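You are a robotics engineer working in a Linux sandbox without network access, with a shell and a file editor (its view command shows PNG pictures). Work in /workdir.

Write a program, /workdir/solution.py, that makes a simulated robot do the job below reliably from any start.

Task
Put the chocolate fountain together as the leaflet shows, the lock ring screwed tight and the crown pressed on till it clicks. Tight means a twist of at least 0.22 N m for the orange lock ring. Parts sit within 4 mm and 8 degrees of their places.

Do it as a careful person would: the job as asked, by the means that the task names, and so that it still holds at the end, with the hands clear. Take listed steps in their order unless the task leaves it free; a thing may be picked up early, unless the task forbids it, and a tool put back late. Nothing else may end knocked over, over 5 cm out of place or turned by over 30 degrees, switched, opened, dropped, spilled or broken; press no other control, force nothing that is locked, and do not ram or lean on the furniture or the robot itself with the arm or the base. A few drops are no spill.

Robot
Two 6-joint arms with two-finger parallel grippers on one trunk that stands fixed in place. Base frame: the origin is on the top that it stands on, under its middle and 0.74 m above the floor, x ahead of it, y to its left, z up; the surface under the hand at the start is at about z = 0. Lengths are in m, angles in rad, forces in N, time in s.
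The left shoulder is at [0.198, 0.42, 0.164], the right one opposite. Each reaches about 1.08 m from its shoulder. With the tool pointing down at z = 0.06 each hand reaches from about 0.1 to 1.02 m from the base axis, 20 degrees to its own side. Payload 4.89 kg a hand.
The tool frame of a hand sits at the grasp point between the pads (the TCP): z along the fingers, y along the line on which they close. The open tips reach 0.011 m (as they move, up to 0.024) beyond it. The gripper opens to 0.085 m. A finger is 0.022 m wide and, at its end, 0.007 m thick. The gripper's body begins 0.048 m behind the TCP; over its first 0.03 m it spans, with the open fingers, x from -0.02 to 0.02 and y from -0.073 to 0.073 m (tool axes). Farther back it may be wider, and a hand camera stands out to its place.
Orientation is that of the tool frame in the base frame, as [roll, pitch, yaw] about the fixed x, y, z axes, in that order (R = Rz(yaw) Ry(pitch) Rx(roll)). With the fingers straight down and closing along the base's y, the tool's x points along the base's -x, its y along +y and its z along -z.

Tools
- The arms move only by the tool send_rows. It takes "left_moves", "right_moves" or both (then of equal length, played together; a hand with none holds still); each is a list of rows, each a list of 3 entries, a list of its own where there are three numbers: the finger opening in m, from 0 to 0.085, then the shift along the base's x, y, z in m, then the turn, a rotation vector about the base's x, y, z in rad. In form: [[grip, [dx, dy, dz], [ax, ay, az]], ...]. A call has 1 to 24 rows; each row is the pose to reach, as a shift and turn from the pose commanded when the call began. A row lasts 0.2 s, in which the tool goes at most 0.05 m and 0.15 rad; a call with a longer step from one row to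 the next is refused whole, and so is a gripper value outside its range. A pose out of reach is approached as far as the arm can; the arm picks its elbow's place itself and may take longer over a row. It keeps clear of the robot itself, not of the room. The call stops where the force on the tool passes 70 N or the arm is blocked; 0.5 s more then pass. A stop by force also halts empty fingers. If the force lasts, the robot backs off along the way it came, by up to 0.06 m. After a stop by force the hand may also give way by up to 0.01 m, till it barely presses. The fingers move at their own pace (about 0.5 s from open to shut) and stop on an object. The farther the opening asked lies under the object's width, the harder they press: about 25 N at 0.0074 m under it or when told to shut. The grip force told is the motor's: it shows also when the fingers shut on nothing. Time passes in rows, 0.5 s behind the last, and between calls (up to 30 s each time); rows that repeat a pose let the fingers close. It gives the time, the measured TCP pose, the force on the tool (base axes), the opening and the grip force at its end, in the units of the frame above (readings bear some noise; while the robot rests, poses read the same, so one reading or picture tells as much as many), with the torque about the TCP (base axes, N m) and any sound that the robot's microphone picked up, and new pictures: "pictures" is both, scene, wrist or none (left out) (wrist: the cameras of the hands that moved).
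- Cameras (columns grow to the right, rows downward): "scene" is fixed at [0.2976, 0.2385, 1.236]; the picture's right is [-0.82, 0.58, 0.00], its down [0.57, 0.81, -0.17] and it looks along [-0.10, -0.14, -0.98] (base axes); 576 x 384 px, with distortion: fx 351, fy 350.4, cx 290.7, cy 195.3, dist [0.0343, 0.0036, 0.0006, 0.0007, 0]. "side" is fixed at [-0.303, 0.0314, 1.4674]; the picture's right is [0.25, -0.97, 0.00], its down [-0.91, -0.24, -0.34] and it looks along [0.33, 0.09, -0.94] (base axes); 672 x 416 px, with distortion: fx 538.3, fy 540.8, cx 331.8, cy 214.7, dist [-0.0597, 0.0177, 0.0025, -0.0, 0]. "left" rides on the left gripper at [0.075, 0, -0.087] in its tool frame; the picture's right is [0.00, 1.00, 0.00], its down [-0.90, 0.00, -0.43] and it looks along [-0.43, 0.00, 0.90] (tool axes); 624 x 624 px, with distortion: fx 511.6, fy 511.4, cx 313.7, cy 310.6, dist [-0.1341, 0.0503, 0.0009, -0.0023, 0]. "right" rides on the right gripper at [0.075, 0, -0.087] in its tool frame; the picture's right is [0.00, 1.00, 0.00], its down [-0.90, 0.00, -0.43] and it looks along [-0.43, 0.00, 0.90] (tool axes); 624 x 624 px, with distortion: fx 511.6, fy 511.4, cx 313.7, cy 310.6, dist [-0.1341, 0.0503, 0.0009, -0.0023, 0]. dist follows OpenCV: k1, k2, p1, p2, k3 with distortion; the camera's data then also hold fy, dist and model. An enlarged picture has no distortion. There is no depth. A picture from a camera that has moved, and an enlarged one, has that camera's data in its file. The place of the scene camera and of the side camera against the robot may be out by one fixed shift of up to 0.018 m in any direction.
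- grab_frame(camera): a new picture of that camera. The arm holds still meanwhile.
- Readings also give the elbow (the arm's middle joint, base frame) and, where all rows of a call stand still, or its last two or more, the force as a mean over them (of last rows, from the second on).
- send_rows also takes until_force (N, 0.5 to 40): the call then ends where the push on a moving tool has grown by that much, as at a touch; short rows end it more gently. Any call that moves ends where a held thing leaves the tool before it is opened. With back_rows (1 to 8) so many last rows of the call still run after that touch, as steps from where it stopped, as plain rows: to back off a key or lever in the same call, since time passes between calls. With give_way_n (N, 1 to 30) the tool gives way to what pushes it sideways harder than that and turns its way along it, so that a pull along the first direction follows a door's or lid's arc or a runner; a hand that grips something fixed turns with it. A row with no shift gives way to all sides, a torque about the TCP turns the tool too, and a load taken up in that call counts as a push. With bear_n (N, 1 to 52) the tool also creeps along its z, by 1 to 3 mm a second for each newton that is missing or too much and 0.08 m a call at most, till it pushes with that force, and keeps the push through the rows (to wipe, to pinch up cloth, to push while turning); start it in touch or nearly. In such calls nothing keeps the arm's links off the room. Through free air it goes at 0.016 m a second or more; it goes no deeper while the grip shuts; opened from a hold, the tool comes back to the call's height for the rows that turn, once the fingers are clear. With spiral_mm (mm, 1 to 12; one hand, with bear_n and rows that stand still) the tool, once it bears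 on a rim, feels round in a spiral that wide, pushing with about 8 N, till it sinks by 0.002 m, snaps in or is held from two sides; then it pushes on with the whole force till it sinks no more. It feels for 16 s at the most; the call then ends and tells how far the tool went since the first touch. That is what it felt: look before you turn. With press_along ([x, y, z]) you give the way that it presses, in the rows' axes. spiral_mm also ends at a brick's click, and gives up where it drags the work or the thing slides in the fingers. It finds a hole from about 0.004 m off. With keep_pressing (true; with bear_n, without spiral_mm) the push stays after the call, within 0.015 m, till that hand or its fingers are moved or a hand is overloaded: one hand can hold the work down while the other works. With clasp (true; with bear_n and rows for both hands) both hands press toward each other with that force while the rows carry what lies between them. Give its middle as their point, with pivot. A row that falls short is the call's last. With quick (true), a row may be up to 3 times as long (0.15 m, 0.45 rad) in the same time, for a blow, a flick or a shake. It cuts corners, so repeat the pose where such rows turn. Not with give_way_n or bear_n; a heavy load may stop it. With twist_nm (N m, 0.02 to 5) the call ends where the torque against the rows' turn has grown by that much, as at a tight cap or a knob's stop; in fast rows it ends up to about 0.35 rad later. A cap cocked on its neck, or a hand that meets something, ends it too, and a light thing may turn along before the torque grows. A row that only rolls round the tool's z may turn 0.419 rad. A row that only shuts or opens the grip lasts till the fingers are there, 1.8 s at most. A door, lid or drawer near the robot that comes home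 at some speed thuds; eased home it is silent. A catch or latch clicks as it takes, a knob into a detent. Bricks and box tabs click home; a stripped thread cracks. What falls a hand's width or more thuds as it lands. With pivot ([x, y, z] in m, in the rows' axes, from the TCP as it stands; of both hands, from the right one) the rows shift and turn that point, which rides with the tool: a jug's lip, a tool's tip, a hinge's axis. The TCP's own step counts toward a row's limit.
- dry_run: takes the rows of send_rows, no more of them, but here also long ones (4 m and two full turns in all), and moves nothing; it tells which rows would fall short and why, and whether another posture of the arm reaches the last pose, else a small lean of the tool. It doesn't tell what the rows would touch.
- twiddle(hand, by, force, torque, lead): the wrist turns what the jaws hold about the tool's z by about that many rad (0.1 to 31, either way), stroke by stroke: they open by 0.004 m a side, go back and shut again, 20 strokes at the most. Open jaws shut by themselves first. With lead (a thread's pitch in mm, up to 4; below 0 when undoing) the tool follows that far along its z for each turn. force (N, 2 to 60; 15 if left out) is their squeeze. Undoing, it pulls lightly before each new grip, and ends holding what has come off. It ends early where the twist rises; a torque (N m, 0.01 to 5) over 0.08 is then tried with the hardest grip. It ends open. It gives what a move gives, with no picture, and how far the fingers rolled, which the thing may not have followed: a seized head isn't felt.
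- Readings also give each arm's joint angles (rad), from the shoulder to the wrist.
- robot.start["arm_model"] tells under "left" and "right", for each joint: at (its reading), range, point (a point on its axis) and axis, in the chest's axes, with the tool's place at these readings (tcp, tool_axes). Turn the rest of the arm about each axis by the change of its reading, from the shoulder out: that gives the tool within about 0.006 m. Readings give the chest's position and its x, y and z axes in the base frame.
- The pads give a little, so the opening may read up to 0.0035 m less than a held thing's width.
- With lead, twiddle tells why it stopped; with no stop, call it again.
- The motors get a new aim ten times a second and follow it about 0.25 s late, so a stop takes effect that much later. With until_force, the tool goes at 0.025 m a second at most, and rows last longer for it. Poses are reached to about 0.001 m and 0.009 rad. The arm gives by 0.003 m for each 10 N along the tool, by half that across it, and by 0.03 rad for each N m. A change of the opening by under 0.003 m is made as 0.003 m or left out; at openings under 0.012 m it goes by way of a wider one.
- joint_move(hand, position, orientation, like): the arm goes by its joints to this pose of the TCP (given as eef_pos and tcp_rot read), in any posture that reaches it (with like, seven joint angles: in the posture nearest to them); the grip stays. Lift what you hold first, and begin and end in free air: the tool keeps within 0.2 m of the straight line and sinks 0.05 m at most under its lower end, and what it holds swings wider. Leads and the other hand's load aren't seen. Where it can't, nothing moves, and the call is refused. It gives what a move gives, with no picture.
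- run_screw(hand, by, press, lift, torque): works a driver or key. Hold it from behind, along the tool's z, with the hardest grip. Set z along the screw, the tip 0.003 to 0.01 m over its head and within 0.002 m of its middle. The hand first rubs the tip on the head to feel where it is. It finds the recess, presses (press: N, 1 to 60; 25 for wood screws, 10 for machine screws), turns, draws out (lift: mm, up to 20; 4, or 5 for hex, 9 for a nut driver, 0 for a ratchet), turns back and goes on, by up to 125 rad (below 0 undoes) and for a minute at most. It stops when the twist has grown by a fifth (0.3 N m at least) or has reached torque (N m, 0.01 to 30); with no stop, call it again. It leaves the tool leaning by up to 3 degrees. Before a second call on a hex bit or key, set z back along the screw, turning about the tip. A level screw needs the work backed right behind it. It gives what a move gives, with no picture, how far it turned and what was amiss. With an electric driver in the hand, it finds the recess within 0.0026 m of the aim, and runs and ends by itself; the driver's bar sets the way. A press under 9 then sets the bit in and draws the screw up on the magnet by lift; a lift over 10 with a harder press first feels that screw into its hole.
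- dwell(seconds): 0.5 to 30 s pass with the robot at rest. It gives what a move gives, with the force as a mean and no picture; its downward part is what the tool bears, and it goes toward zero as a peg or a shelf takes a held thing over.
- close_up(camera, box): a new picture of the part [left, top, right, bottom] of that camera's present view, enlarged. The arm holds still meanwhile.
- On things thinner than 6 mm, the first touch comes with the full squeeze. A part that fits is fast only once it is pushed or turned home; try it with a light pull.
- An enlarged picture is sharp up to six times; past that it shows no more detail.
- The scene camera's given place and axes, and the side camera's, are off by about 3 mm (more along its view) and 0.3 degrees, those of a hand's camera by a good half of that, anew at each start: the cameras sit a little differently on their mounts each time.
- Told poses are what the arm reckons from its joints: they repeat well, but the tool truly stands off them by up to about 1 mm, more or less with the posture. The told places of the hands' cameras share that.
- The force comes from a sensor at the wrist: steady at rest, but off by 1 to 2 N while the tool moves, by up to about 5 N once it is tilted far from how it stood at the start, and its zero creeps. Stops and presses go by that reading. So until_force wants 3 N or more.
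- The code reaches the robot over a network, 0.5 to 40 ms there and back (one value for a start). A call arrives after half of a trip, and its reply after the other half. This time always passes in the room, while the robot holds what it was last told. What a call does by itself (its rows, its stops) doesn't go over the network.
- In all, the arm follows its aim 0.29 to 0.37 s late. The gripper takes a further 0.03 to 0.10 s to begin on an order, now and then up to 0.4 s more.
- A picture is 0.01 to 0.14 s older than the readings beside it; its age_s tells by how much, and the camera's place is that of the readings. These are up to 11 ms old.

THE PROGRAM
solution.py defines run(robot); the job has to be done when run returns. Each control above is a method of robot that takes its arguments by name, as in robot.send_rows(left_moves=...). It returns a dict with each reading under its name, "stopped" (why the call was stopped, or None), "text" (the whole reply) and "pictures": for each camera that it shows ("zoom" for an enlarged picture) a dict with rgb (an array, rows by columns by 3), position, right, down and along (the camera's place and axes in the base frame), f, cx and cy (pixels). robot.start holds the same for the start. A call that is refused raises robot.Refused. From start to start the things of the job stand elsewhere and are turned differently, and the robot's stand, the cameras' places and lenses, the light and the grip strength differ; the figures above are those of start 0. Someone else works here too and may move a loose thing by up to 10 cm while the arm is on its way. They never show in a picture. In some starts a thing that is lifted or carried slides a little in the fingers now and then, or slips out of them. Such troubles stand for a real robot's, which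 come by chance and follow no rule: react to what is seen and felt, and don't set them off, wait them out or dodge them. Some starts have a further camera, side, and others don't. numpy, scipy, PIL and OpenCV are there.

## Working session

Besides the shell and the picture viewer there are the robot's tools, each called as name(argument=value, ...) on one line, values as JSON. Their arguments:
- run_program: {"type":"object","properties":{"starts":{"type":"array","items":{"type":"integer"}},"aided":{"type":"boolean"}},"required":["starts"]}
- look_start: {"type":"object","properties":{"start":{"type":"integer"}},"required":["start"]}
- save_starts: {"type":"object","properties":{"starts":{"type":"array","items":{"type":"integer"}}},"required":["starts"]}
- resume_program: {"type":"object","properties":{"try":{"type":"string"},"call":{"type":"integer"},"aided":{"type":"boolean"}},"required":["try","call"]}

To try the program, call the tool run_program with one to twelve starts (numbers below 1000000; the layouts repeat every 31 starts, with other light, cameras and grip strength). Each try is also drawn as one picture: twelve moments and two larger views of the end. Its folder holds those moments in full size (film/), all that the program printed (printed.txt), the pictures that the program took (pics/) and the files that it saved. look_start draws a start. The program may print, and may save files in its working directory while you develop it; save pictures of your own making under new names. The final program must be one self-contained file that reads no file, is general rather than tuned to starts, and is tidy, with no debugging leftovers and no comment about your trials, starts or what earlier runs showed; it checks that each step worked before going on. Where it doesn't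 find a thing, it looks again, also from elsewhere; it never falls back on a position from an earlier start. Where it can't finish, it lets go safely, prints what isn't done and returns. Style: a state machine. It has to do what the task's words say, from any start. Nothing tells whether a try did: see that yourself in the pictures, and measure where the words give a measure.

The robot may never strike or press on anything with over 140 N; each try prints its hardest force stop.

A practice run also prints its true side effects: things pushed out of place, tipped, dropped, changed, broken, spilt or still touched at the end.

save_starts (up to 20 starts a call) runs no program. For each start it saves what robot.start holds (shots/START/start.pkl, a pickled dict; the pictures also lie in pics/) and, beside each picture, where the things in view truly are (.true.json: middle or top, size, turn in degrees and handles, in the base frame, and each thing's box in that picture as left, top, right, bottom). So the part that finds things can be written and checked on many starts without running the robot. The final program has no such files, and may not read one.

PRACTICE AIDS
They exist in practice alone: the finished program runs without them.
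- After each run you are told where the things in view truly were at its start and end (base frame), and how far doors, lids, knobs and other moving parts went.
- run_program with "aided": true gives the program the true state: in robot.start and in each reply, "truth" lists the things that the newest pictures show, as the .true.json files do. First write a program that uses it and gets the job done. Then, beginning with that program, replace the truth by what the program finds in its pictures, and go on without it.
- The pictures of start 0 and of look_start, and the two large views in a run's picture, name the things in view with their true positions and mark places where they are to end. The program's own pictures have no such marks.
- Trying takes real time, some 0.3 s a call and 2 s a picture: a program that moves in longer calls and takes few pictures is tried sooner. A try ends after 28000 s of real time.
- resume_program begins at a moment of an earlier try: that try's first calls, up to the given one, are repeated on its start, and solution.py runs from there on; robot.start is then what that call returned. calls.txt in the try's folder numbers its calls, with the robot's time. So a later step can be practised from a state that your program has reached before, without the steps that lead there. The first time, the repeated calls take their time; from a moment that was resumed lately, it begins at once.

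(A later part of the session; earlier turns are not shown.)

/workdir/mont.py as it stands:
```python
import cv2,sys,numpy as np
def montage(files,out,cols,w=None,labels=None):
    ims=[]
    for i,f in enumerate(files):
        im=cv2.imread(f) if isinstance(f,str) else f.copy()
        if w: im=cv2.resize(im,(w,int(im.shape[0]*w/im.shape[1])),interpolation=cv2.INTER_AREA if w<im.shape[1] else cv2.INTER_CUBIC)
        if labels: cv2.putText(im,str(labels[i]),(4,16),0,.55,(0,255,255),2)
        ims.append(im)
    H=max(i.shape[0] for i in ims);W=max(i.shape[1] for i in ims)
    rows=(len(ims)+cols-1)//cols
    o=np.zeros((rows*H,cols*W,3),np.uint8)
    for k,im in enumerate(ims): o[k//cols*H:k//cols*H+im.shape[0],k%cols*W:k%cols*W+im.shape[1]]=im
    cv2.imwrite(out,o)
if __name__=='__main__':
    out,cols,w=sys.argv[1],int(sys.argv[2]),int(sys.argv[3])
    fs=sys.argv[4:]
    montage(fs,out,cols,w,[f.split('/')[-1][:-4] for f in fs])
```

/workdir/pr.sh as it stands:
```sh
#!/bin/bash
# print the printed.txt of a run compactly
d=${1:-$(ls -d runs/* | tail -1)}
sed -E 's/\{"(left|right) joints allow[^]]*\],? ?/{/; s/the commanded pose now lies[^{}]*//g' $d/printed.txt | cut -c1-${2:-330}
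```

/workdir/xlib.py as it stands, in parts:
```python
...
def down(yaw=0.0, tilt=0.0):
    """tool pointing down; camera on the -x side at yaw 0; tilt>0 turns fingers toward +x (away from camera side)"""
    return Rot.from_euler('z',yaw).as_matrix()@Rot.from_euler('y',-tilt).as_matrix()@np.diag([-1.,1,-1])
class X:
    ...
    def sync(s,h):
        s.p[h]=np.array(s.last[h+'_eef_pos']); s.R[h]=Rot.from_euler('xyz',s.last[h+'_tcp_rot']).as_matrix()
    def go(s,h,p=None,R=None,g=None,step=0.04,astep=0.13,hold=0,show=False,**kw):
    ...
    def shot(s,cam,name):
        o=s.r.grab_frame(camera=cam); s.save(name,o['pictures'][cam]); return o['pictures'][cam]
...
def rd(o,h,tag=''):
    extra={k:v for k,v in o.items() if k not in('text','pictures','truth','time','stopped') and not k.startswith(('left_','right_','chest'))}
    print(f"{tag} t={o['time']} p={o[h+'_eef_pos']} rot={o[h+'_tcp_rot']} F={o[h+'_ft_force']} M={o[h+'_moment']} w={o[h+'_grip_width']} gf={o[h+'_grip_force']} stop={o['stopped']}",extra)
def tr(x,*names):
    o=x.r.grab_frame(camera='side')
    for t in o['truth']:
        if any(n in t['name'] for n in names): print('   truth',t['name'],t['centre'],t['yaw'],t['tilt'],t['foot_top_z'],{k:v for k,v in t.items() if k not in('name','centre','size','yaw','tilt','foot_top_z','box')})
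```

View /workdir/m.png

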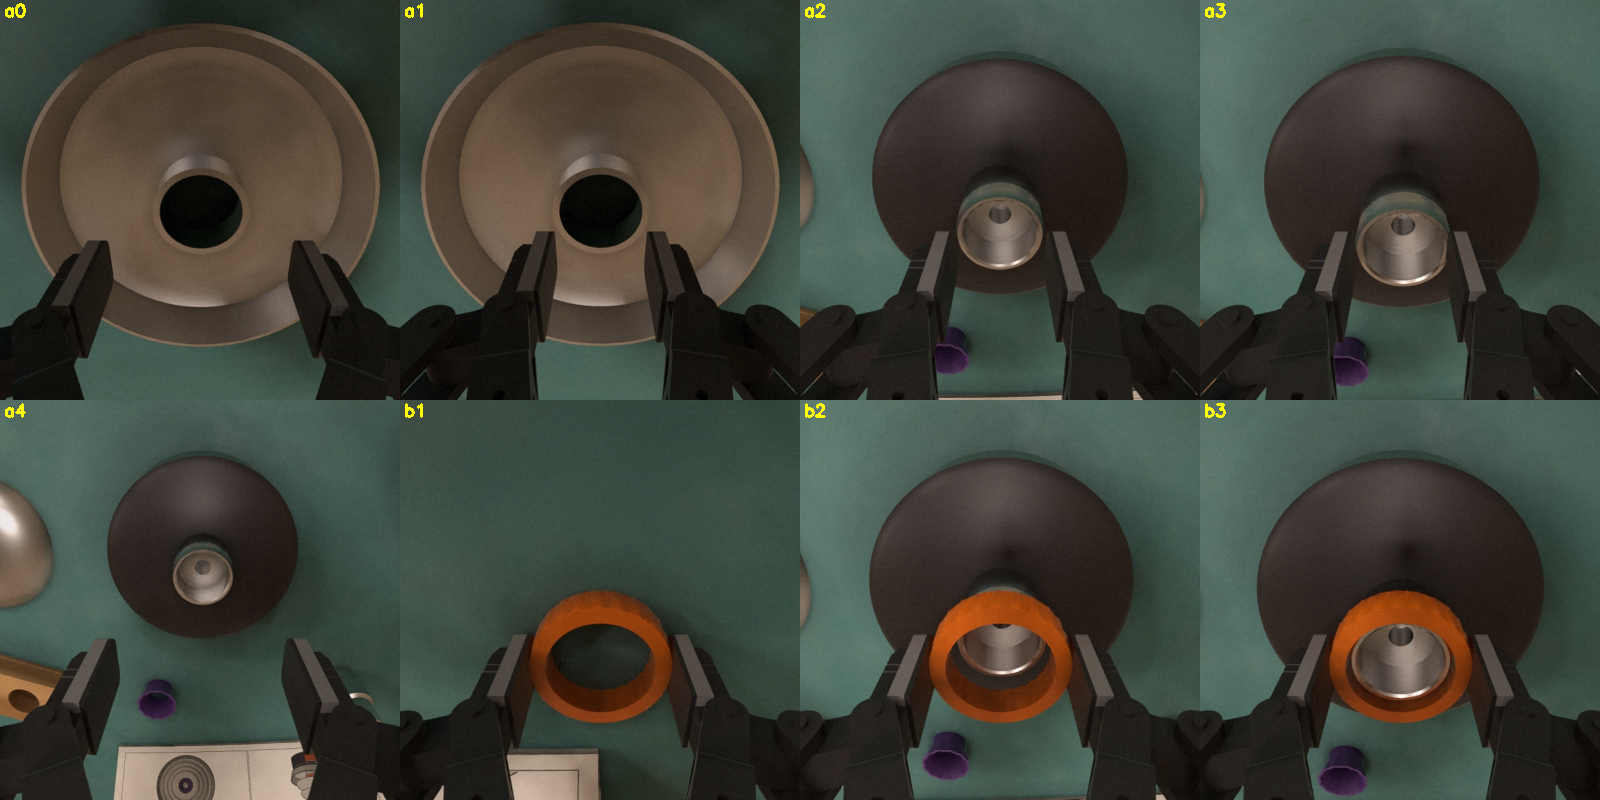

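```bash
cd /workdir; cat > ex3.py <<'E'
def run(robot):
    x=X(robot)
    T={t['name']:np.array(t['centre']) for t in robot.start['truth']}
    B=T['fountain base'][:2]; h='left'; V=down(0,0)
    x.go('right',[0.45,-0.45,0.35])
    c=T['fountain basin'][:2]
    x.go(h,[*c,0.30],V,0.07); x.go(h,[*c,0.06]); x.shot(h,'a0')
    rd(x.go(h,[*c,0.0295],step=0.01,hold=2),h,'at')
    rd(x.go(h,g=0.036,hold=3),h,'grip'); x.shot(h,'a1')
    rd(x.go(h,[*c,0.22],hold=3),h,'lift'); tr(x,'basin')
    x.go(h,[*B,0.22]); rd(x.go(h,[*B,0.128],hold=3),h,'above'); x.shot(h,'a2'); tr(x,'basin')
    o=x.go(h,[*B,0.07],step=0.005,until_force=5); rd(o,h,'down'); tr(x,'basin','base')
    o=robot.send_rows(left_moves=[[0.036,[0,0,0],[0,0,0]]]*3,bear_n=10,spiral_mm=4); x.last=o; x.sync(h); rd(o,h,'spiral'); tr(x,'basin','base')
    x.shot(h,'a3')
    x.go(h,g=0.065,hold=2); x.go(h,[*B,0.2]); tr(x,'basin','base'); x.shot(h,'a4')
    c=T['orange lock ring'][:2]
    x.go(h,[*c,0.2],V,0.075);  x.go(h,[*c,0.06]);rd(x.go(h,[*c,0.023],step=0.01,hold=2),h,'at')
    rd(x.go(h,g=0.042,hold=3),h,'grip'); x.shot(h,'b1')
    rd(x.go(h,[*c,0.20],hold=3),h,'lift')
    x.go(h,[*B,0.20]); rd(x.go(h,[*B,0.122],hold=3),h,'above'); x.shot(h,'b2'); tr(x,'ring')
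    o=x.go(h,[*B,0.09],step=0.004,until_force=4); rd(o,h,'down'); tr(x,'ring','base'); x.shot(h,'b3')
    for k in range(2):
        o=robot.twiddle(hand=h,by=12,force=25,torque=0.3,lead=2.5); x.last=o; rd(o,h,'twid'); tr(x,'ring','base','basin')
    print(o['text'][-700:])
E
cat xlib.py ex3.py > solution.py
```

```text
(no output)
```

run_program(starts=[15], aided=true)

```text
start 15: the program ran to its end; ended at 106 s after 39 calls; force stops 0; side effects: none; picture: runs/006_start15/film.png
truly, at the start (base frame, m): fountain base middle [0.258, 0.04, 0.046], turned 124.0 degrees; fountain basin middle [0.422, 0.388, 0.016], turned -176.0 degrees; white auger middle [0.5, -0.186, 0.082], turned -90.0 degrees; fountain column middle [0.405, -0.022, 0.071], turned 75.0 degrees; large tier middle [0.328, -0.185, 0.018], turned -95.0 degrees; medium tier middle [0.339, -0.382, 0.017], turned 161.0 degrees; small tier middle [0.113, -0.173, 0.015], turned -52.0 degrees; orange lock ring middle [0.414, 0.104, 0.007], turned 0.0 degrees; purple crown middle [0.408, 0.199, 0.012], turned -143.0 degrees; milk pan middle [0.68, -0.51, 0.049], turned -90.0 degrees; leaflet middle [0.691, -0.064, 0.133], turned -84.0 degrees; drying block middle [0.5, -0.15, 0.015], turned -90.0 degrees
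truly, at the end (base frame, m): fountain base middle [0.257, 0.04, 0.046], turned 124.0 degrees; fountain basin middle [0.258, 0.04, 0.071], turned -171.0 degrees; white auger middle [0.5, -0.186, 0.082], turned -90.0 degrees; fountain column middle [0.405, -0.022, 0.071], turned 75.0 degrees; large tier middle [0.328, -0.185, 0.018], turned -95.0 degrees; medium tier middle [0.339, -0.382, 0.017], turned 161.0 degrees; small tier middle [0.113, -0.173, 0.015], turned -52.0 degrees; orange lock ring middle [0.257, 0.04, 0.084], turned -8.0 degrees; purple crown middle [0.408, 0.199, 0.012], turned -143.0 degrees; drying block middle [0.5, -0.15, 0.015], turned -90.0 degrees; milk pan middle [0.68, -0.51, 0.049], turned -90.0 degrees; leaflet middle [0.691, -0.064, 0.133], turned -84.0 degrees
9 stop=None {"left joints allow a turn about the tool's z of": [3.84, -2.269]}
   truth orange lock ring [0.258, 0.04, 0.106] 0.0 0 [0.099, 0.113] {}
STOP stopped in row 6 (left hand): the force on the tool changed by as much as was asked; the commanded pose now lies on the row's line, as far along as the tool got
down t=49.4 p=[0.2585, 0.0401, 0.1058] rot=[-3.141, -0.005, -3.138] F=[-0.2, -0.4, 1.5] M=[0.09, -0.05, 0.04] w=0.0539 gf=21.2 stop=stopped in row 6 (left hand): the force on the tool changed by as much as was asked; the commanded pose now lies on the row's line, as far along as the tool got {"left joints allow a turn about the tool's z of": [3.84, -2.269], 'stopped in row 6 (left hand)': "the force on the tool changed by as much as was asked; the commanded pose now lies on the row's line, as far along as the tool got"}
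   truth fountain base [0.258, 0.04, 0.046] 124.0 0 [0.0, 0.092] {}
   truth orange lock ring [0.258, 0.04, 0.09] 0.0 0 [0.083, 0.097] {}
twid t=91.7 p=[0.2582, 0.04, 0.1008] rot=[-3.134, -0.004, 0.569] F=[-0.3, 0.2, 0.5] M=[-0.02, -0.01, -0.02] w=0.0679 gf=0.0 stop=None {'fingers rolled': 12.008, 'strokes': 5}
   truth fountain base [0.258, 0.04, 0.046] 124.0 0 [0.0, 0.092] {}
   truth fountain basin [0.258, 0.039, 0.071] -171.0 0 [0.055, 0.086] {}
   truth orange lock ring [0.258, 0.04, 0.084] 33.0 0 [0.077, 0.091] {}
twid t=106.0 p=[0.2578, 0.0404, 0.1011] rot=[-3.127, -0.004, 0.82] F=[0.4, -1.0, 0.2] M=[0.13, 0.06, 0.0] w=0.0675 gf=0.0 stop=the twist at the wrist rose to the torque asked for {'fingers rolled': 0.593, 'strokes': 2}
   truth fountain base [0.257, 0.04, 0.046] 124.0 0 [0.0, 0.092] {}
   truth fountain basin [0.258, 0.04, 0.071] -171.0 0 [0.055, 0.086] {}
   truth orange lock ring [0.257, 0.04, 0.084] -8.0 0 [0.077, 0.091] {}
 [0.13, 0.06, 0.0]
left_grip_width: 0.0675
left_grip_force: 0.0
left_joint angles: [0.773, 0.009, 0.0, 2.234, 2.229, 1.574, -1.546]
left_elbow: [0.0582, 0.4121, 0.5891]
right_eef_pos: [0.4502, -0.45, 0.3496]
right_tcp_rot: [-3.14, 0.0, -3.14]
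right_ft_force: [0.5, 0.3, 0.0]
right_mean force: [0.3, 0.21, -0.15]
right_moment: [-0.03, 0.07, 0.0]
right_grip_width: 0.0851
right_grip_force: 0.1
right_joint angles: [-0.426, -0.297, 0.0, 1.813, 1.518, 1.573, -0.428]
right_elbow: [-0.0499, -0.3618, 0.571]
chest position: [0.0001, -0.0002, 0.164]
chest axes: [[1.0, 0.0, 0.0], [0.0, 1.0, 0.0], [0.0, 0.0, 1.0]]
fingers rolled: 0.593
strokes: 2
stopped: the twist at the wrist rose to the torque asked for
```

```bash
cd /workdir; ./pr.sh "" 520 | head -34
```

```text
at t=6.9 p=[0.4217, 0.3879, 0.0296] rot=[-3.141, 0.0, -3.14] F=[0.1, 0.3, 1.1] M=[0.0, 0.04, 0.0] w=0.0703 gf=0.0 stop=None {}
grip t=8.6 p=[0.4217, 0.3879, 0.0297] rot=[-3.141, 0.0, -3.14] F=[0.2, 0.6, 0.4] M=[-0.08, 0.0, 0.05] w=0.0479 gf=21.1 stop=None {}
lift t=10.9 p=[0.4221, 0.3877, 0.2199] rot=[-3.141, 0.0, -3.14] F=[0.6, -1.0, -1.7] M=[0.15, 0.09, 0.0] w=0.0479 gf=21.0 stop=None {}
   truth fountain basin [0.422, 0.387, 0.206] -176.0 0 [0.19, 0.221] {}
above t=15.4 p=[0.2578, 0.0399, 0.1282] rot=[-3.141, 0.0, -3.14] F=[0.3, 0.5, -1.2] M=[-0.07, 0.06, 0.02] w=0.0473 gf=21.4 stop=None {}
   truth fountain basin [0.258, 0.04, 0.112] -171.0 0 [0.097, 0.128] {}
STOP stopped in row 11 (left hand): the force on the tool changed by as much as was asked; 
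down t=18.2 p=[0.2575, 0.0401, 0.0866] rot=[-3.141, 0.0, -3.14] F=[0.1, 0.0, -1.4] M=[0.0, 0.03, 0.04] w=0.0473 gf=20.9 stop=stopped in row 11 (left hand): the force on the tool changed by as much as was asked; {'stopped in row 11 (left hand)': "the force on the tool changed by as much as was asked; }
   truth fountain base [0.258, 0.04, 0.046] 124.0 0 [0.0, 0.092] {}
   truth fountain basin [0.258, 0.04, 0.071] -171.0 0 [0.055, 0.086] {}
spiral t=32.4 p=[0.2586, 0.039, 0.0812] rot=[3.129, 0.006, 3.103] F=[0.6, -0.3, -1.3] M=[0.04, 0.09, 0.01] w=0.0473 gf=20.8 stop=stopped in row 3 (left hand): it sank and bears again, or is held from two sides; the commanded pose is now the measured one {'the left tool went since the first touch': [0.0008, -0.0008, -0.0049], 'stopped in row 3 (left hand)': 'it sank and bears again, or is held from two sides; the commanded pose is now the measured one'}
   truth fountain base [0.258, 0.04, 0.046] 124.0 0 [0.0, 0.092] {}
   truth fountain basin [0.258, 0.039, 0.071] -171.0 0 [0.055, 0.086] {}
   truth fountain base [0.258, 0.04, 0.046] 124.0 0 [0.0, 0.092] {}
   truth fountain basin [0.258, 0.039, 0.071] -171.0 0 [0.055, 0.086] {}
at t=40.3 p=[0.4143, 0.1041, 0.0229] rot=[-3.139, -0.005, -3.138] F=[-0.4, -0.1, -0.2] M=[0.02, -0.05, 0.01] w=0.0749 gf=0.1 stop=None {}
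grip t=41.9 p=[0.4143, 0.1041, 0.0229] rot=[-3.139, -0.005, -3.138] F=[0.0, -0.3, 0.8] M=[0.03, 0.02, 0.03] w=0.0539 gf=20.6 stop=None {}
lift t=44.2 p=[0.4139, 0.1041, 0.1995] rot=[-3.139, -0.005, -3.138] F=[0.1, -0.7, -0.8] M=[0.11, 0.04, -0.01] w=0.0539 gf=21.1 stop=None {}
above t=47.5 p=[0.2584, 0.04, 0.1221] rot=[-3.139, -0.005, -3.138] F=[0.5, -0.6, 0.2] M=[0.09, 0.07, 0.02] w=0.0539 gf=20.9 stop=None {}
   truth orange lock ring [0.258, 0.04, 0.106] 0.0 0 [0.099, 0.113] {}
STOP stopped in row 6 (left hand): the force on the tool changed by as much as was asked; 
down t=49.4 p=[0.2585, 0.0401, 0.1058] rot=[-3.141, -0.005, -3.138] F=[-0.2, -0.4, 1.5] M=[0.09, -0.05, 0.04] w=0.0539 gf=21.2 stop=stopped in row 6 (left hand): the force on the tool changed by as much as was asked; {'stopped in row 6 (left hand)': "the force on the tool changed by as much as was asked; }
   truth fountain base [0.258, 0.04, 0.046] 124.0 0 [0.0, 0.092] {}
   truth orange lock ring [0.258, 0.04, 0.09] 0.0 0 [0.083, 0.097] {}
twid t=91.7 p=[0.2582, 0.04, 0.1008] rot=[-3.134, -0.004, 0.569] F=[-0.3, 0.2, 0.5] M=[-0.02, -0.01, -0.02] w=0.0679 gf=0.0 stop=None {'fingers rolled': 12.008, 'strokes': 5}
   truth fountain base [0.258, 0.04, 0.046] 124.0 0 [0.0, 0.092] {}
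   truth fountain basin [0.258, 0.039, 0.071] -171.0 0 [0.055, 0.086] {}
   truth orange lock ring [0.258, 0.04, 0.084] 33.0 0 [0.077, 0.091] {}
twid t=106.0 p=[0.2578, 0.0404, 0.1011] rot=[-3.127, -0.004, 0.82] F=[0.4, -1.0, 0.2] M=[0.13, 0.06, 0.0] w=0.0675 gf=0.0 stop=the twist at the wrist rose to the torque asked for {'fingers rolled': 0.593, 'strokes': 2}
   truth fountain base [0.257, 0.04, 0.046] 124.0 0 [0.0, 0.092] {}
   truth fountain basin [0.258, 0.04, 0.071] -171.0 0 [0.055, 0.086] {}
   truth orange lock ring [0.257, 0.04, 0.084] -8.0 0 [0.077, 0.091] {}
 [0.13, 0.06, 0.0]
left_grip_width: 0.0675
```

```bash
cd /workdir; tail -8 runs/006_start15/calls.txt; cat > ex4.py <<'E'
def run(robot):
    x=X(robot); h='left'
    print(robot.start['left_joint angles'])
    p=x.p[h].copy(); p[2]=0.1005
    x.go(h,p,down(0.8,0),0.068,hold=2)
    rd(x.go(h,g=0.03,hold=4),h,'grip')
    y=0.8
    for k in range(26):
        y-=0.06
        o=x.go(h,R=down(y,0),hold=2)
        t={t['name']:t for t in robot.grab_frame(camera='side')['truth']} if k%2==1 else None
        print(round(y,2),o['left_tcp_rot'][2],o['left_moment'],o['left_ft_force'],[(t[n]['yaw']) for n in('orange lock ring','fountain basin','fountain base')] if t else '',[v for k,v in o.items() if 'sound' in k or 'hear' in k])
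E
cat xlib.py ex4.py > solution.py
```

```text
32 47.6 s grab_frame
33 49.4 s send_rows
34 49.4 s grab_frame
35 49.4 s grab_frame
36 91.7 s twiddle
37 91.7 s grab_frame
38 106.0 s twiddle
39 106.0 s grab_frame
```

```bash
cd /workdir; sed -i 's/down(0.8,0)/down(0.3,0)/; s/y=0.8/y=0.3/' ex4.py; cat xlib.py ex4.py > solution.py
```

```text
(no output)
```

resume_program(try="runs/006_start15", call=37, aided=true)

```text
start 15: the program ran to its end; ended at 134 s after 42 calls; force stops 0; side effects: cf ring is still touched; picture: runs/007_start15/film.png
truly, at the start (base frame, m): fountain base middle [0.258, 0.04, 0.046], turned 124.0 degrees; fountain basin middle [0.422, 0.388, 0.016], turned -176.0 degrees; white auger middle [0.5, -0.186, 0.082], turned -90.0 degrees; fountain column middle [0.405, -0.022, 0.071], turned 75.0 degrees; large tier middle [0.328, -0.185, 0.018], turned -95.0 degrees; medium tier middle [0.339, -0.382, 0.017], turned 161.0 degrees; small tier middle [0.113, -0.173, 0.015], turned -52.0 degrees; orange lock ring middle [0.414, 0.104, 0.007], turned 0.0 degrees; purple crown middle [0.408, 0.199, 0.012], turned -143.0 degrees; milk pan middle [0.68, -0.51, 0.049], turned -90.0 degrees; leaflet middle [0.691, -0.064, 0.133], turned -84.0 degrees; drying block middle [0.5, -0.15, 0.015], turned -90.0 degrees
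truly, at the end (base frame, m): fountain base middle [0.258, 0.04, 0.046], turned 124.0 degrees; fountain basin middle [0.258, 0.039, 0.071], turned -171.0 degrees; white auger middle [0.5, -0.186, 0.082], turned -90.0 degrees; fountain column middle [0.405, -0.022, 0.071], turned 75.0 degrees; large tier middle [0.328, -0.185, 0.018], turned -95.0 degrees; medium tier middle [0.339, -0.382, 0.017], turned 161.0 degrees; small tier middle [0.113, -0.173, 0.015], turned -52.0 degrees; orange lock ring middle [0.258, 0.04, 0.084], turned -11.0 degrees; purple crown middle [0.408, 0.199, 0.012], turned -143.0 degrees; drying block middle [0.5, -0.15, 0.015], turned -90.0 degrees; milk pan middle [0.68, -0.51, 0.049], turned -90.0 degrees; leaflet middle [0.691, -0.064, 0.133], turned -84.0 degrees
[0.775, 0.007, 0.0, 2.239, 2.241, 1.576, -1.798]
grip t=99.9 p=[0.2583, 0.0402, 0.1006] rot=[3.136, 0.002, -2.847] F=[0.1, 0.3, 1.3] M=[0.22, 0.08, -0.02] w=0.0536 gf=20.6 stop=None {"left joints allow a turn about the tool's z of": [4.014, -1.92]}
0.24 -2.897 [0.41, 0.08, 0.01] [0.2, -1.9, 0.1]  []
0.18 -2.962 [-0.02, 0.04, 0.03] [-0.1, 0.5, 2.1] [26.0, -171.0, 124.0] []
0.12 -3.02 [-0.13, 0.13, 0.07] [-0.1, 0.6, 0.9]  []
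0.06 -3.08 [0.1, 0.04, 0.02] [-0.3, -0.9, 0.1] [19.0, -171.0, 124.0] []
0.0 3.14 [0.14, 0.08, 0.02] [0.9, -0.9, 0.9]  []
-0.06 3.084 [0.1, 0.01, 0.01] [0.0, -0.8, 0.3] [12.0, -171.0, 124.0] []
-0.12 3.023 [0.1, 0.05, -0.01] [0.1, -1.0, 0.6]  []
-0.18 2.96 [0.17, 0.06, 0.02] [0.6, -0.9, 1.2] [5.0, -171.0, 124.0] []
-0.24 2.897 [0.03, 0.06, -0.01] [0.6, -0.3, 1.0]  []
-0.3 2.841 [0.17, -0.04, 0.09] [-0.3, 0.4, 2.5] [-2.0, -171.0, 124.0] []
-0.36 2.784 [-0.21, 0.2, 0.38] [0.0, -0.5, 1.0]  []
-0.42 2.735 [0.19, -0.11, 0.29] [-0.4, -1.1, 0.8] [-8.0, -171.0, 124.0] []
-0.48 2.671 [-0.02, 0.12, 0.41] [0.1, -0.3, 1.0]  []
-0.54 2.611 [0.19, -0.08, 0.35] [-0.6, -0.4, 1.8] [-8.0, -171.0, 124.0] []
-0.6 2.55 [-0.1, 0.17, 0.27] [0.0, -0.7, 1.0]  []
-0.66 2.48 [-0.14, 0.11, 0.11] [-0.1, -0.7, 1.2] [-8.0, -171.0, 124.0] []
-0.72 2.43 [0.37, -0.17, 0.2] [-0.3, -0.7, 1.1]  []
-0.78 2.377 [0.23, -0.24, 0.54] [-1.2, -1.1, 1.3] [-9.0, -171.0, 124.0] []
-0.84 2.314 [0.02, -0.05, 0.57] [-0.8, -0.4, 1.1]  []
-0.9 2.253 [0.14, -0.01, 0.45] [-0.1, -0.5, 0.7] [-11.0, -171.0, 124.0] []
-0.96 2.187 [0.02, 0.21, 0.24] [0.1, -1.6, 0.7]  []
-1.02 2.127 [-0.13, 0.31, 0.17] [0.9, -0.5, 0.6] [-11.0, -171.0, 124.0] []
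-1.08 2.065 [0.13, -0.01, 0.23] [0.1, -1.4, 0.8]  []
-1.14 2.006 [0.16, 0.1, -0.24] [-0.2, -1.5, 0.3] [-11.0, -171.0, 124.0] []
-1.2 1.956 [0.22, -0.39, 0.27] [-1.8, 0.0, 1.2]  []
-1.26 1.891 [0.03, 0.13, 0.52] [1.2, -0.9, 0.7] [-11.0, -171.0, 124.0] []
```

```bash
cd /workdir; ./pr.sh "" 200 | head -14
```

```text
[0.775, 0.007, 0.0, 2.239, 2.241, 1.576, -1.798]
grip t=99.9 p=[0.2583, 0.0402, 0.1006] rot=[3.136, 0.002, -2.847] F=[0.1, 0.3, 1.3] M=[0.22, 0.08, -0.02] w=0.0536 gf=20.6 stop=None {}
0.24 -2.897 [0.41, 0.08, 0.01] [0.2, -1.9, 0.1]  []
0.18 -2.962 [-0.02, 0.04, 0.03] [-0.1, 0.5, 2.1] [26.0, -171.0, 124.0] []
0.12 -3.02 [-0.13, 0.13, 0.07] [-0.1, 0.6, 0.9]  []
0.06 -3.08 [0.1, 0.04, 0.02] [-0.3, -0.9, 0.1] [19.0, -171.0, 124.0] []
0.0 3.14 [0.14, 0.08, 0.02] [0.9, -0.9, 0.9]  []
-0.06 3.084 [0.1, 0.01, 0.01] [0.0, -0.8, 0.3] [12.0, -171.0, 124.0] []
-0.12 3.023 [0.1, 0.05, -0.01] [0.1, -1.0, 0.6]  []
-0.18 2.96 [0.17, 0.06, 0.02] [0.6, -0.9, 1.2] [5.0, -171.0, 124.0] []
-0.24 2.897 [0.03, 0.06, -0.01] [0.6, -0.3, 1.0]  []
-0.3 2.841 [0.17, -0.04, 0.09] [-0.3, 0.4, 2.5] [-2.0, -171.0, 124.0] []
-0.36 2.784 [-0.21, 0.2, 0.38] [0.0, -0.5, 1.0]  []
-0.42 2.735 [0.19, -0.11, 0.29] [-0.4, -1.1, 0.8] [-8.0, -171.0, 124.0] []
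```

```bash
cd /workdir; cat > ex5.py <<'E'
import time
def run(robot):
    x=X(robot); h='left'; t0=time.time()
    T={'white auger':[0.5,-0.186],'fountain column':[0.405,-0.022],'large tier':[0.328,-0.185],'medium tier':[0.339,-0.382],'small tier':[0.113,-0.173],'purple crown':[0.408,0.199]}
    B=[0.2577,0.0398]; V=down(0,0)
    x.go(h,[*B,0.3]); x.go(h,[0.45,0.45,0.35],V); x.go(h,R=V)
    h='right'
    c=T['white auger']
    x.go(h,[*c,0.30],V,0.035); x.go(h,[*c,0.2],hold=2); x.shot(h,'a0')
    rd(x.go(h,[*c,0.162],step=0.01,hold=2),h,'at')
    rd(x.go(h,g=0.0,hold=3),h,'grip'); x.shot(h,'a1')
    rd(x.go(h,[*c,0.22],step=0.01,hold=3),h,'lift')
    rd(x.go(h,[*c,0.32],hold=3),h,'lift'); tr(x,'auger','block')
    x.go(h,[*B,0.32]); rd(x.go(h,[*B,0.26],hold=3),h,'above'); x.shot(h,'a2'); tr(x,'auger')
    o=x.go(h,[*B,0.17],step=0.005,until_force=4); rd(o,h,'down'); tr(x,'auger')
    x.go(h,g=0.035,hold=2); x.go(h,[*B,0.30]); tr(x,'auger'); x.shot(h,'a3')
    c=T['fountain column']
    x.go(h,[*c,0.30],V,0.05); x.go(h,[*c,0.19],hold=2); x.shot(h,'b0')
    rd(x.go(h,[*c,0.135],step=0.01,hold=2),h,'at')
    rd(x.go(h,g=0.01,hold=3),h,'grip'); x.shot(h,'b1')
    rd(x.go(h,[*c,0.37],hold=3),h,'lift'); tr(x,'column')
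    rd(x.go(h,[*B,0.37],hold=3),h,'above'); x.shot(h,'b2'); tr(x,'column')
    o=x.go(h,[*B,0.19],step=0.005,until_force=4); rd(o,h,'down'); tr(x,'column','auger')
    x.shot(h,'b3')
    print(time.time()-t0)
E
cat xlib.py ex5.py > solution.py
```

```text
(no output)
```

resume_program(try="runs/006_start15", call=39, aided=true)

```text
start 15: the program ran to its end; ended at 153 s after 37 calls; force stops 0; side effects: cf auger is still touched; picture: runs/008_start15/film.png
truly, at the start (base frame, m): fountain base middle [0.258, 0.04, 0.046], turned 124.0 degrees; fountain basin middle [0.422, 0.388, 0.016], turned -176.0 degrees; white auger middle [0.5, -0.186, 0.082], turned -90.0 degrees; fountain column middle [0.405, -0.022, 0.071], turned 75.0 degrees; large tier middle [0.328, -0.185, 0.018], turned -95.0 degrees; medium tier middle [0.339, -0.382, 0.017], turned 161.0 degrees; small tier middle [0.113, -0.173, 0.015], turned -52.0 degrees; orange lock ring middle [0.414, 0.104, 0.007], turned 0.0 degrees; purple crown middle [0.408, 0.199, 0.012], turned -143.0 degrees; milk pan middle [0.68, -0.51, 0.049], turned -90.0 degrees; leaflet middle [0.691, -0.064, 0.133], turned -84.0 degrees; drying block middle [0.5, -0.15, 0.015], turned -90.0 degrees
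truly, at the end (base frame, m): fountain base middle [0.257, 0.04, 0.046], turned 124.0 degrees; fountain basin middle [0.258, 0.04, 0.071], turned -171.0 degrees; white auger middle [0.258, 0.04, 0.138], turned -90.0 degrees; fountain column middle [0.405, -0.022, 0.071], turned 81.0 degrees; large tier middle [0.328, -0.185, 0.018], turned -95.0 degrees; medium tier middle [0.339, -0.382, 0.017], turned 161.0 degrees; small tier middle [0.113, -0.173, 0.015], turned -52.0 degrees; orange lock ring middle [0.257, 0.04, 0.084], turned -8.0 degrees; purple crown middle [0.408, 0.199, 0.012], turned -143.0 degrees; drying block middle [0.5, -0.15, 0.015], turned -90.0 degrees
he tool got {"right joints allow a turn about the tool's z of": [2.094, -3.84], 'stopped in row 12 (right hand)': "the force on the tool changed by as much as was asked; the commanded pose now lies on the row's line, as far along as the tool got"}
   truth white auger [0.258, 0.04, 0.134] -90.0 0 [0.058, 0.209] {}
   truth white auger [0.257, 0.04, 0.134] -90.0 0 [0.058, 0.209] {}
at t=139.9 p=[0.4046, -0.0222, 0.1352] rot=[-3.141, 0.002, -3.142] F=[0.4, -0.8, 0.2] M=[0.11, 0.06, 0.02] w=0.0497 gf=0.0 stop=None {"right joints allow a turn about the tool's z of": [2.443, -3.665]}
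grip t=141.8 p=[0.4045, -0.0221, 0.1354] rot=[3.14, 0.002, -3.142] F=[-0.5, 0.1, 0.7] M=[0.09, -0.04, 0.01] w=0.0234 gf=21.1 stop=None {"right joints allow a turn about the tool's z of": [2.443, -3.665]}
STOP stopped in row 5 (right hand): the held thing left the tool; the commanded pose is now the measured one
lift t=143.2 p=[0.4042, -0.0226, 0.299] rot=[3.14, 0.002, -3.142] F=[0.2, -0.9, -0.7] M=[0.12, 0.03, -0.01] w=0.0095 gf=0.0 stop=stopped in row 5 (right hand): the held thing left the tool; the commanded pose is now the measured one {"right joints allow a turn about the tool's z of": [2.443, -3.665], 'stopped in row 5 (right hand)': 'the held thing left the tool; the commanded pose is now the measured one'}
   truth fountain column [0.405, -0.022, 0.071] 81.0 0 [0.0, 0.142] {}
above t=145.5 p=[0.2576, 0.0397, 0.3699] rot=[-3.141, 0.0, -3.142] F=[0.7, -0.8, -0.7] M=[0.12, 0.08, 0.0] w=0.0095 gf=0.0 stop=None {"right joints allow a turn about the tool's z of": [2.094, -3.84]}
   truth fountain column [0.405, -0.022, 0.071] 81.0 0 [0.0, 0.142] {}
STOP stopped in row 8 (right hand): the force on the tool changed by as much as was asked; the commanded pose now lies on the row's line, as far along as the tool got
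down t=153.2 p=[0.2575, 0.0402, 0.2206] rot=[-3.141, 0.0, -3.142] F=[0.5, 0.0, -0.5] M=[0.03, 0.08, 0.0] w=0.0101 gf=0.5 stop=stopped in row 8 (right hand): the force on the tool changed by as much as was asked; the commanded pose now lies on the row's line, as far along as the tool got {"right joints allow a turn about the tool's z of": [2.094, -3.84], 'stopped in row 8 (right hand)': "the force on the tool changed by as much as was asked; the commanded pose now lies on the row's line, as far along as the tool got"}
   truth white auger [0.258, 0.04, 0.138] -90.0 0 [0.062, 0.213] {}
   truth fountain column [0.405, -0.022, 0.071] 81.0 0 [0.0, 0.142] {}
70.90180659294128
```

```bash
cd /workdir; ./pr.sh "" 160 | head -14; cd $(ls -d runs/* | tail -1); tail -2 calls.txt; python3 ../../mont.py ../../m.png 4 400 a0.png a1.png a2.png a3.png b0.png b1.png b2.png b3.png
```

```text
at t=118.4 p=[0.4997, -0.1858, 0.162] rot=[-3.14, 0.0, -3.142] F=[-0.1, 0.0, 0.0] M=[0.01, -0.02, 0.02] w=0.0347 gf=0.0 stop=None {}
grip t=120.1 p=[0.4997, -0.1858, 0.1621] rot=[-3.14, 0.0, -3.142] F=[-0.2, -0.6, 0.3] M=[0.09, -0.03, 0.02] w=0.0101 gf=20.2 stop=None {}
lift t=122.6 p=[0.4998, -0.1854, 0.2203] rot=[-3.14, 0.0, -3.142] F=[-0.1, -0.3, -0.5] M=[0.04, -0.02, 0.0] w=0.0101 gf=20.7 stop=None {}
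lift t=124.5 p=[0.4994, -0.1857, 0.32] rot=[-3.14, 0.0, -3.142] F=[-0.2, 0.2, -0.7] M=[-0.01, -0.05, 0.0] w=0.0101 gf=20.9 stop=None {}
   truth white auger [0.499, -0.186, 0.239] -90.0 0 [0.164, 0.315] {}
   truth drying block [0.5, -0.15, 0.015] -90.0 0 [0.0, 0.03] {}
above t=128.6 p=[0.258, 0.04, 0.2602] rot=[-3.14, 0.0, -3.142] F=[0.5, -0.1, -0.3] M=[0.01, 0.05, 0.02] w=0.0101 gf=20.4 stop=None {}
   truth white auger [0.258, 0.04, 0.18] -90.0 0 [0.104, 0.255] {}
STOP stopped in row 12 (right hand): the force on the tool changed by as much as was asked; 
down t=131.5 p=[0.2583, 0.0403, 0.214] rot=[-3.142, 0.002, -3.142] F=[0.6, 0.3, 0.8] M=[0.06, -0.01, 0.03] w=0.0101 gf=20.5 stop=stopped in row 12 (right hand):
   truth white auger [0.258, 0.04, 0.134] -90.0 0 [0.058, 0.209] {}
   truth white auger [0.257, 0.04, 0.134] -90.0 0 [0.058, 0.209] {}
at t=139.9 p=[0.4046, -0.0222, 0.1352] rot=[-3.141, 0.002, -3.142] F=[0.4, -0.8, 0.2] M=[0.11, 0.06, 0.02] w=0.0497 gf=0.0 stop=None {}
grip t=141.8 p=[0.4045, -0.0221, 0.1354] rot=[3.14, 0.002, -3.142] F=[-0.5, 0.1, 0.7] M=[0.09, -0.04, 0.01] w=0.0234 gf=21.1 stop=None {}
75 153.2 s grab_frame
76 153.2 s grab_frame
```

View /workdir/m.png

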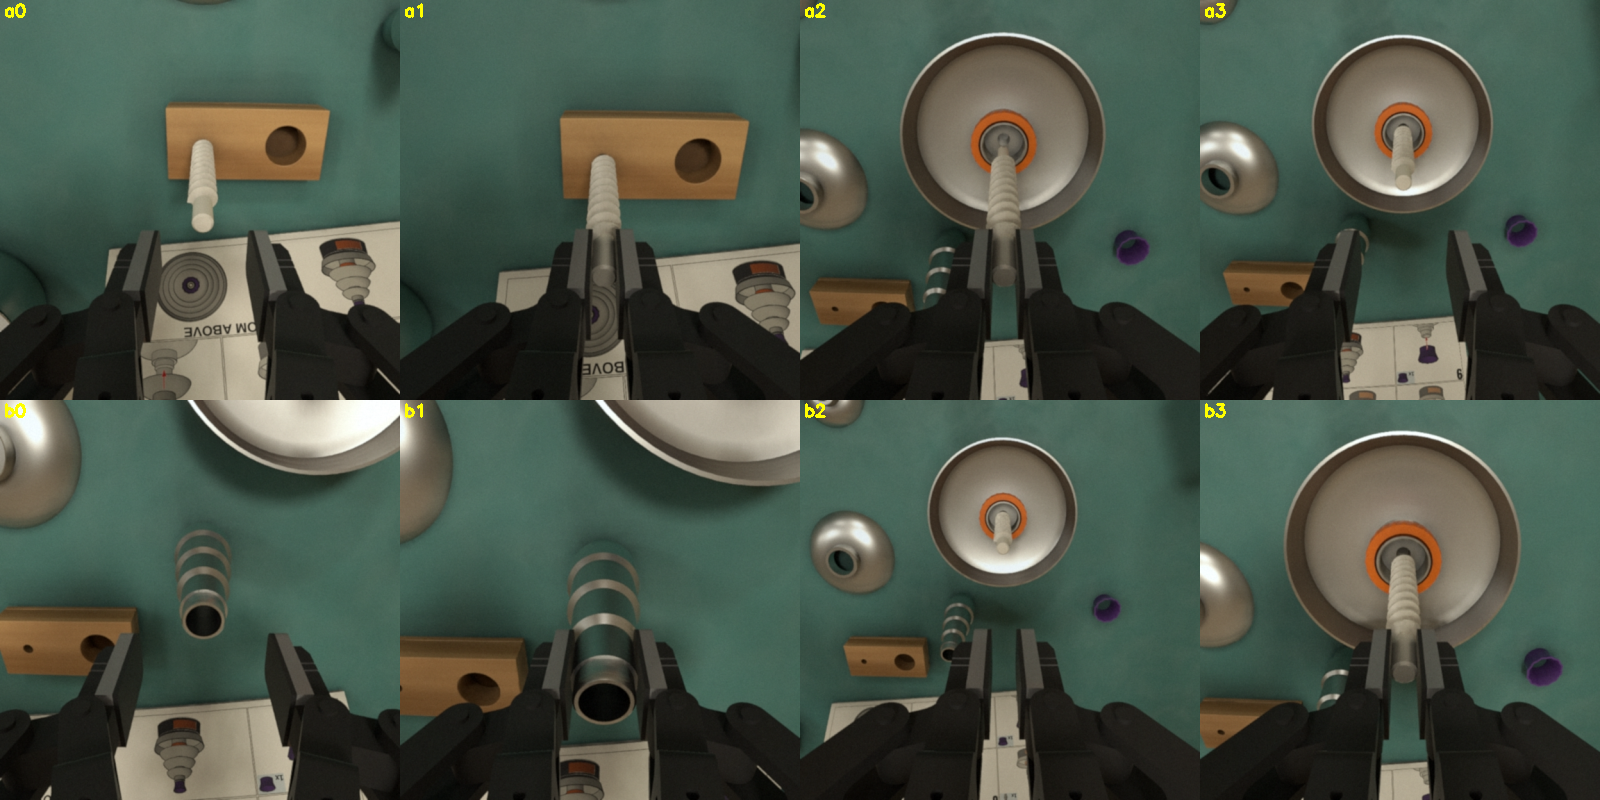

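```bash
cd /workdir; sed -n 55,70p runs/008_start15/calls.txt | tr '\n' ';'; cat > ex5.py <<'E'
import time
def run(robot):
    x=X(robot); h='right'; t0=time.time()
    T={'white auger':[0.5,-0.186],'fountain column':[0.405,-0.022],'large tier':[0.328,-0.185],'medium tier':[0.339,-0.382],'small tier':[0.113,-0.173],'purple crown':[0.408,0.199]}
    B=[0.2577,0.0398]; V=down(0,0)
    c=T['fountain column']
    for k in range(3):
        x.go(h,[*c,0.30],V,0.05); x.go(h,[*c,0.19],hold=2)
        x.go(h,[*c,0.135],step=0.01,hold=2)
        rd(x.go(h,g=0.0,hold=3),h,'grip')
        o=x.go(h,[*c,0.16],step=0.008,hold=1)
        if not o['stopped']: o=x.go(h,[*c,0.37],step=0.025,hold=3)
        rd(o,h,'lift'); tr(x,'column')
        if not o['stopped']: break
    rd(x.go(h,[*B,0.37],hold=3),h,'above'); x.shot(h,'b2'); tr(x,'column')
    o=x.go(h,[*B,0.19],step=0.008,until_force=4); rd(o,h,'down'); tr(x,'column','auger')
    x.shot(h,'b3')
    x.go(h,g=0.05,hold=2); x.go(h,[*B,0.30]); tr(x,'column')
    for n,top,zrel in(('large tier',0.036,0.168),('medium tier',0.033,0.17),('small tier',0.030,0.17)):
        c=T[n]
        x.go(h,[*c,0.30],V,0.07); x.go(h,[*c,0.08],hold=1)
        rd(x.go(h,[*c,top+0.010],step=0.01,hold=2),h,'at')
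        rd(x.go(h,g=0.0,hold=3),h,'grip'); x.shot(h,n[0]+'1')
        o=x.go(h,[*c,0.07],step=0.008,hold=1)
        o=x.go(h,[*c,0.30],step=0.03); rd(o,h,'lift')
        x.go(h,[*B,0.30]); x.go(h,[*B,0.255],hold=2); x.shot(h,n[0]+'2'); tr(x,n)
        o=x.go(h,[*B,0.14],step=0.008,until_force=4); rd(o,h,'down'); tr(x,n); x.shot(h,n[0]+'3')
        rd(x.go(h,g=0.06,hold=3),h,'open'); x.go(h,[*B,0.30]); tr(x,n)
    c=T['purple crown']
    x.go(h,[*c,0.30],V,0.065); x.go(h,[*c,0.08],hold=1)
    rd(x.go(h,[*c,0.026],step=0.01,hold=2),h,'at')
    rd(x.go(h,g=0.0,hold=3),h,'grip'); x.shot(h,'c1')
    o=x.go(h,[*c,0.07],step=0.008,hold=1)
    o=x.go(h,[*c,0.30],step=0.03); rd(o,h,'lift')
    x.go(h,[*B,0.30]); x.go(h,[*B,0.25],hold=2); x.shot(h,'c2'); tr(x,'crown')
    o=x.go(h,[*B,0.21],step=0.004,until_force=4); rd(o,h,'down'); tr(x,'crown'); x.shot(h,'c3')
    for f in (10,16,24):
        o=robot.send_rows(right_moves=[[0.0,[0,0,0],[0,0,0]]]*8,bear_n=f); x.last=o; x.sync(h); rd(o,h,'bear');  tr(x,'crown')
    print(time.time()-t0)
E
sed -i 's/^def rd(o,h,tag=.*/def rd(o,h,tag=""):/; s/not k.startswith((.left_.,.right_.,.chest.))/not k.startswith(("left_","right_","chest","stopped")) and "joints allow" not in k/; s/stop={o\[.stopped.\]}"/stop={str(o["stopped"])[:75]}"/; s/print(.STOP.,s.last\[.stopped.\]);//' xlib.py; cat xlib.py ex5.py > solution.py; python3 -m py_compile solution.py
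```

```text
55 128.7 s grab_frame;56 131.5 s send_rows;57 131.5 s grab_frame;58 133.2 s send_rows;59 134.4 s send_rows;60 134.4 s grab_frame;61 134.4 s grab_frame;62 135.9 s send_rows;63 137.6 s send_rows;64 137.6 s grab_frame;65 139.9 s send_rows;66 141.8 s send_rows;67 141.8 s grab_frame;68 143.2 s send_rows;69 143.2 s grab_frame;70 145.5 s send_rows;
```

resume_program(try="runs/008_start15", call=61, aided=true)

```text
start 15: the program ran to its end; ended at 250 s after 87 calls; force stops 0; side effects: cf small is still touched; cf crown is still touched; picture: runs/009_start15/film.png
truly, at the start (base frame, m): fountain base middle [0.258, 0.04, 0.046], turned 124.0 degrees; fountain basin middle [0.422, 0.388, 0.016], turned -176.0 degrees; white auger middle [0.5, -0.186, 0.082], turned -90.0 degrees; fountain column middle [0.405, -0.022, 0.071], turned 75.0 degrees; large tier middle [0.328, -0.185, 0.018], turned -95.0 degrees; medium tier middle [0.339, -0.382, 0.017], turned 161.0 degrees; small tier middle [0.113, -0.173, 0.015], turned -52.0 degrees; orange lock ring middle [0.414, 0.104, 0.007], turned 0.0 degrees; purple crown middle [0.408, 0.199, 0.012], turned -143.0 degrees; milk pan middle [0.68, -0.51, 0.049], turned -90.0 degrees; leaflet middle [0.691, -0.064, 0.133], turned -84.0 degrees; drying block middle [0.5, -0.15, 0.015], turned -90.0 degrees
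truly, at the end (base frame, m): fountain base middle [0.257, 0.04, 0.046], turned 124.0 degrees; fountain basin middle [0.258, 0.04, 0.071], turned -171.0 degrees; white auger middle [0.258, 0.04, 0.134], turned -105.0 degrees; fountain column middle [0.258, 0.04, 0.143], turned 78.0 degrees; large tier middle [0.258, 0.04, 0.121], turned -101.0 degrees; medium tier middle [0.391, -0.411, 0.017], turned 159.0 degrees; small tier middle [0.258, 0.04, 0.184], turned -56.0 degrees; orange lock ring middle [0.257, 0.04, 0.084], turned -8.0 degrees; purple crown middle [0.258, 0.04, 0.216], turned -135.0 degrees; drying block middle [0.5, -0.15, 0.015], turned -90.0 degrees
5, 0.1] M=[-0.05, 0.07, 0.02] w=0.0598 gf=0.1 stop=None {}
   truth medium tier [0.391, -0.411, 0.017] 159.0 0 [0.0, 0.033] {}
at t=209.1 p=[0.1134, -0.1729, 0.0401] rot=[-3.142, -0.002, -3.142] F=[0.1, 0.3, -0.4] M=[-0.05, -0.01, 0.02] w=0.07 gf=0.2 stop=None {}
grip t=210.8 p=[0.1134, -0.1729, 0.0401] rot=[-3.14, -0.002, -3.142] F=[-0.6, 0.4, 0.0] M=[-0.07, -0.1, 0.04] w=0.0336 gf=21.1 stop=None {}
lift t=214.7 p=[0.1137, -0.1726, 0.2996] rot=[-3.14, -0.002, -3.142] F=[-0.3, -0.2, -1.1] M=[0.03, -0.05, 0.01] w=0.0336 gf=20.7 stop=None {}
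   truth small tier [0.258, 0.04, 0.23] -53.0 0 [0.215, 0.245] {}
down t=221.1 p=[0.2586, 0.0405, 0.2082] rot=[-3.142, -0.002, -3.142] F=[0.0, 0.0, -0.6] M=[0.0, 0.0, 0.02] w=0.0336 gf=20.7 stop=stopped in row 8 (right hand): the force on the tool changed by as much as  {}
   truth small tier [0.258, 0.041, 0.185] -54.0 0 [0.169, 0.2] {}
open t=222.9 p=[0.2577, 0.0402, 0.2086] rot=[-3.142, -0.002, -3.142] F=[-0.1, 0.1, -0.3] M=[-0.02, -0.02, 0.02] w=0.0595 gf=0.1 stop=None {}
   truth small tier [0.258, 0.041, 0.184] -55.0 1 [0.168, 0.2] {}
at t=230.3 p=[0.4077, 0.1983, 0.0262] rot=[-3.142, 0.0, -3.142] F=[0.4, 0.1, -0.2] M=[-0.01, 0.07, 0.03] w=0.0648 gf=0.1 stop=None {}
grip t=232.2 p=[0.4077, 0.1983, 0.0264] rot=[-3.142, 0.0, -3.142] F=[0.3, 0.0, -0.4] M=[0.01, 0.04, 0.02] w=0.0413 gf=20.7 stop=None {}
lift t=236.6 p=[0.4076, 0.1979, 0.3004] rot=[-3.142, -0.002, -3.142] F=[0.4, -0.3, 0.2] M=[0.05, 0.06, -0.02] w=0.0409 gf=19.8 stop=None {}
   truth purple crown [0.257, 0.039, 0.236] -139.0 0 [0.224, 0.248] {}
down t=242.0 p=[0.2578, 0.0398, 0.2308] rot=[-3.142, 0.0, -3.142] F=[0.4, 0.3, -1.7] M=[0.0, 0.02, 0.02] w=0.0409 gf=19.7 stop=stopped in row 8 (right hand): the force on the tool changed by as much as  {'heard': 'snap'}
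   truth purple crown [0.257, 0.04, 0.216] -139.0 0 [0.204, 0.228] {}
bear t=244.3 p=[0.2577, 0.0399, 0.23] rot=[3.138, 0.002, 3.14] F=[0.6, 0.1, 9.6] M=[-0.02, -0.07, 0.0] w=0.0403 gf=19.4 stop=None {}
   truth purple crown [0.258, 0.04, 0.216] -138.0 0 [0.204, 0.228] {}
bear t=246.6 p=[0.2579, 0.04, 0.2274] rot=[3.138, 0.003, 3.14] F=[0.7, -1.1, 13.7] M=[0.01, -0.02, -0.05] w=0.0403 gf=19.8 stop=None {}
   truth purple crown [0.258, 0.04, 0.216] -137.0 0 [0.204, 0.228] {}
bear t=249.6 p=[0.2577, 0.0397, 0.2088] rot=[-3.141, 0.002, 3.14] F=[-1.2, -1.3, 9.9] M=[-0.1, 0.09, 0.01] w=0.0374 gf=18.9 stop=None {}
   truth purple crown [0.258, 0.04, 0.216] -135.0 0 [0.204, 0.228] {}
189.14341926574707
```

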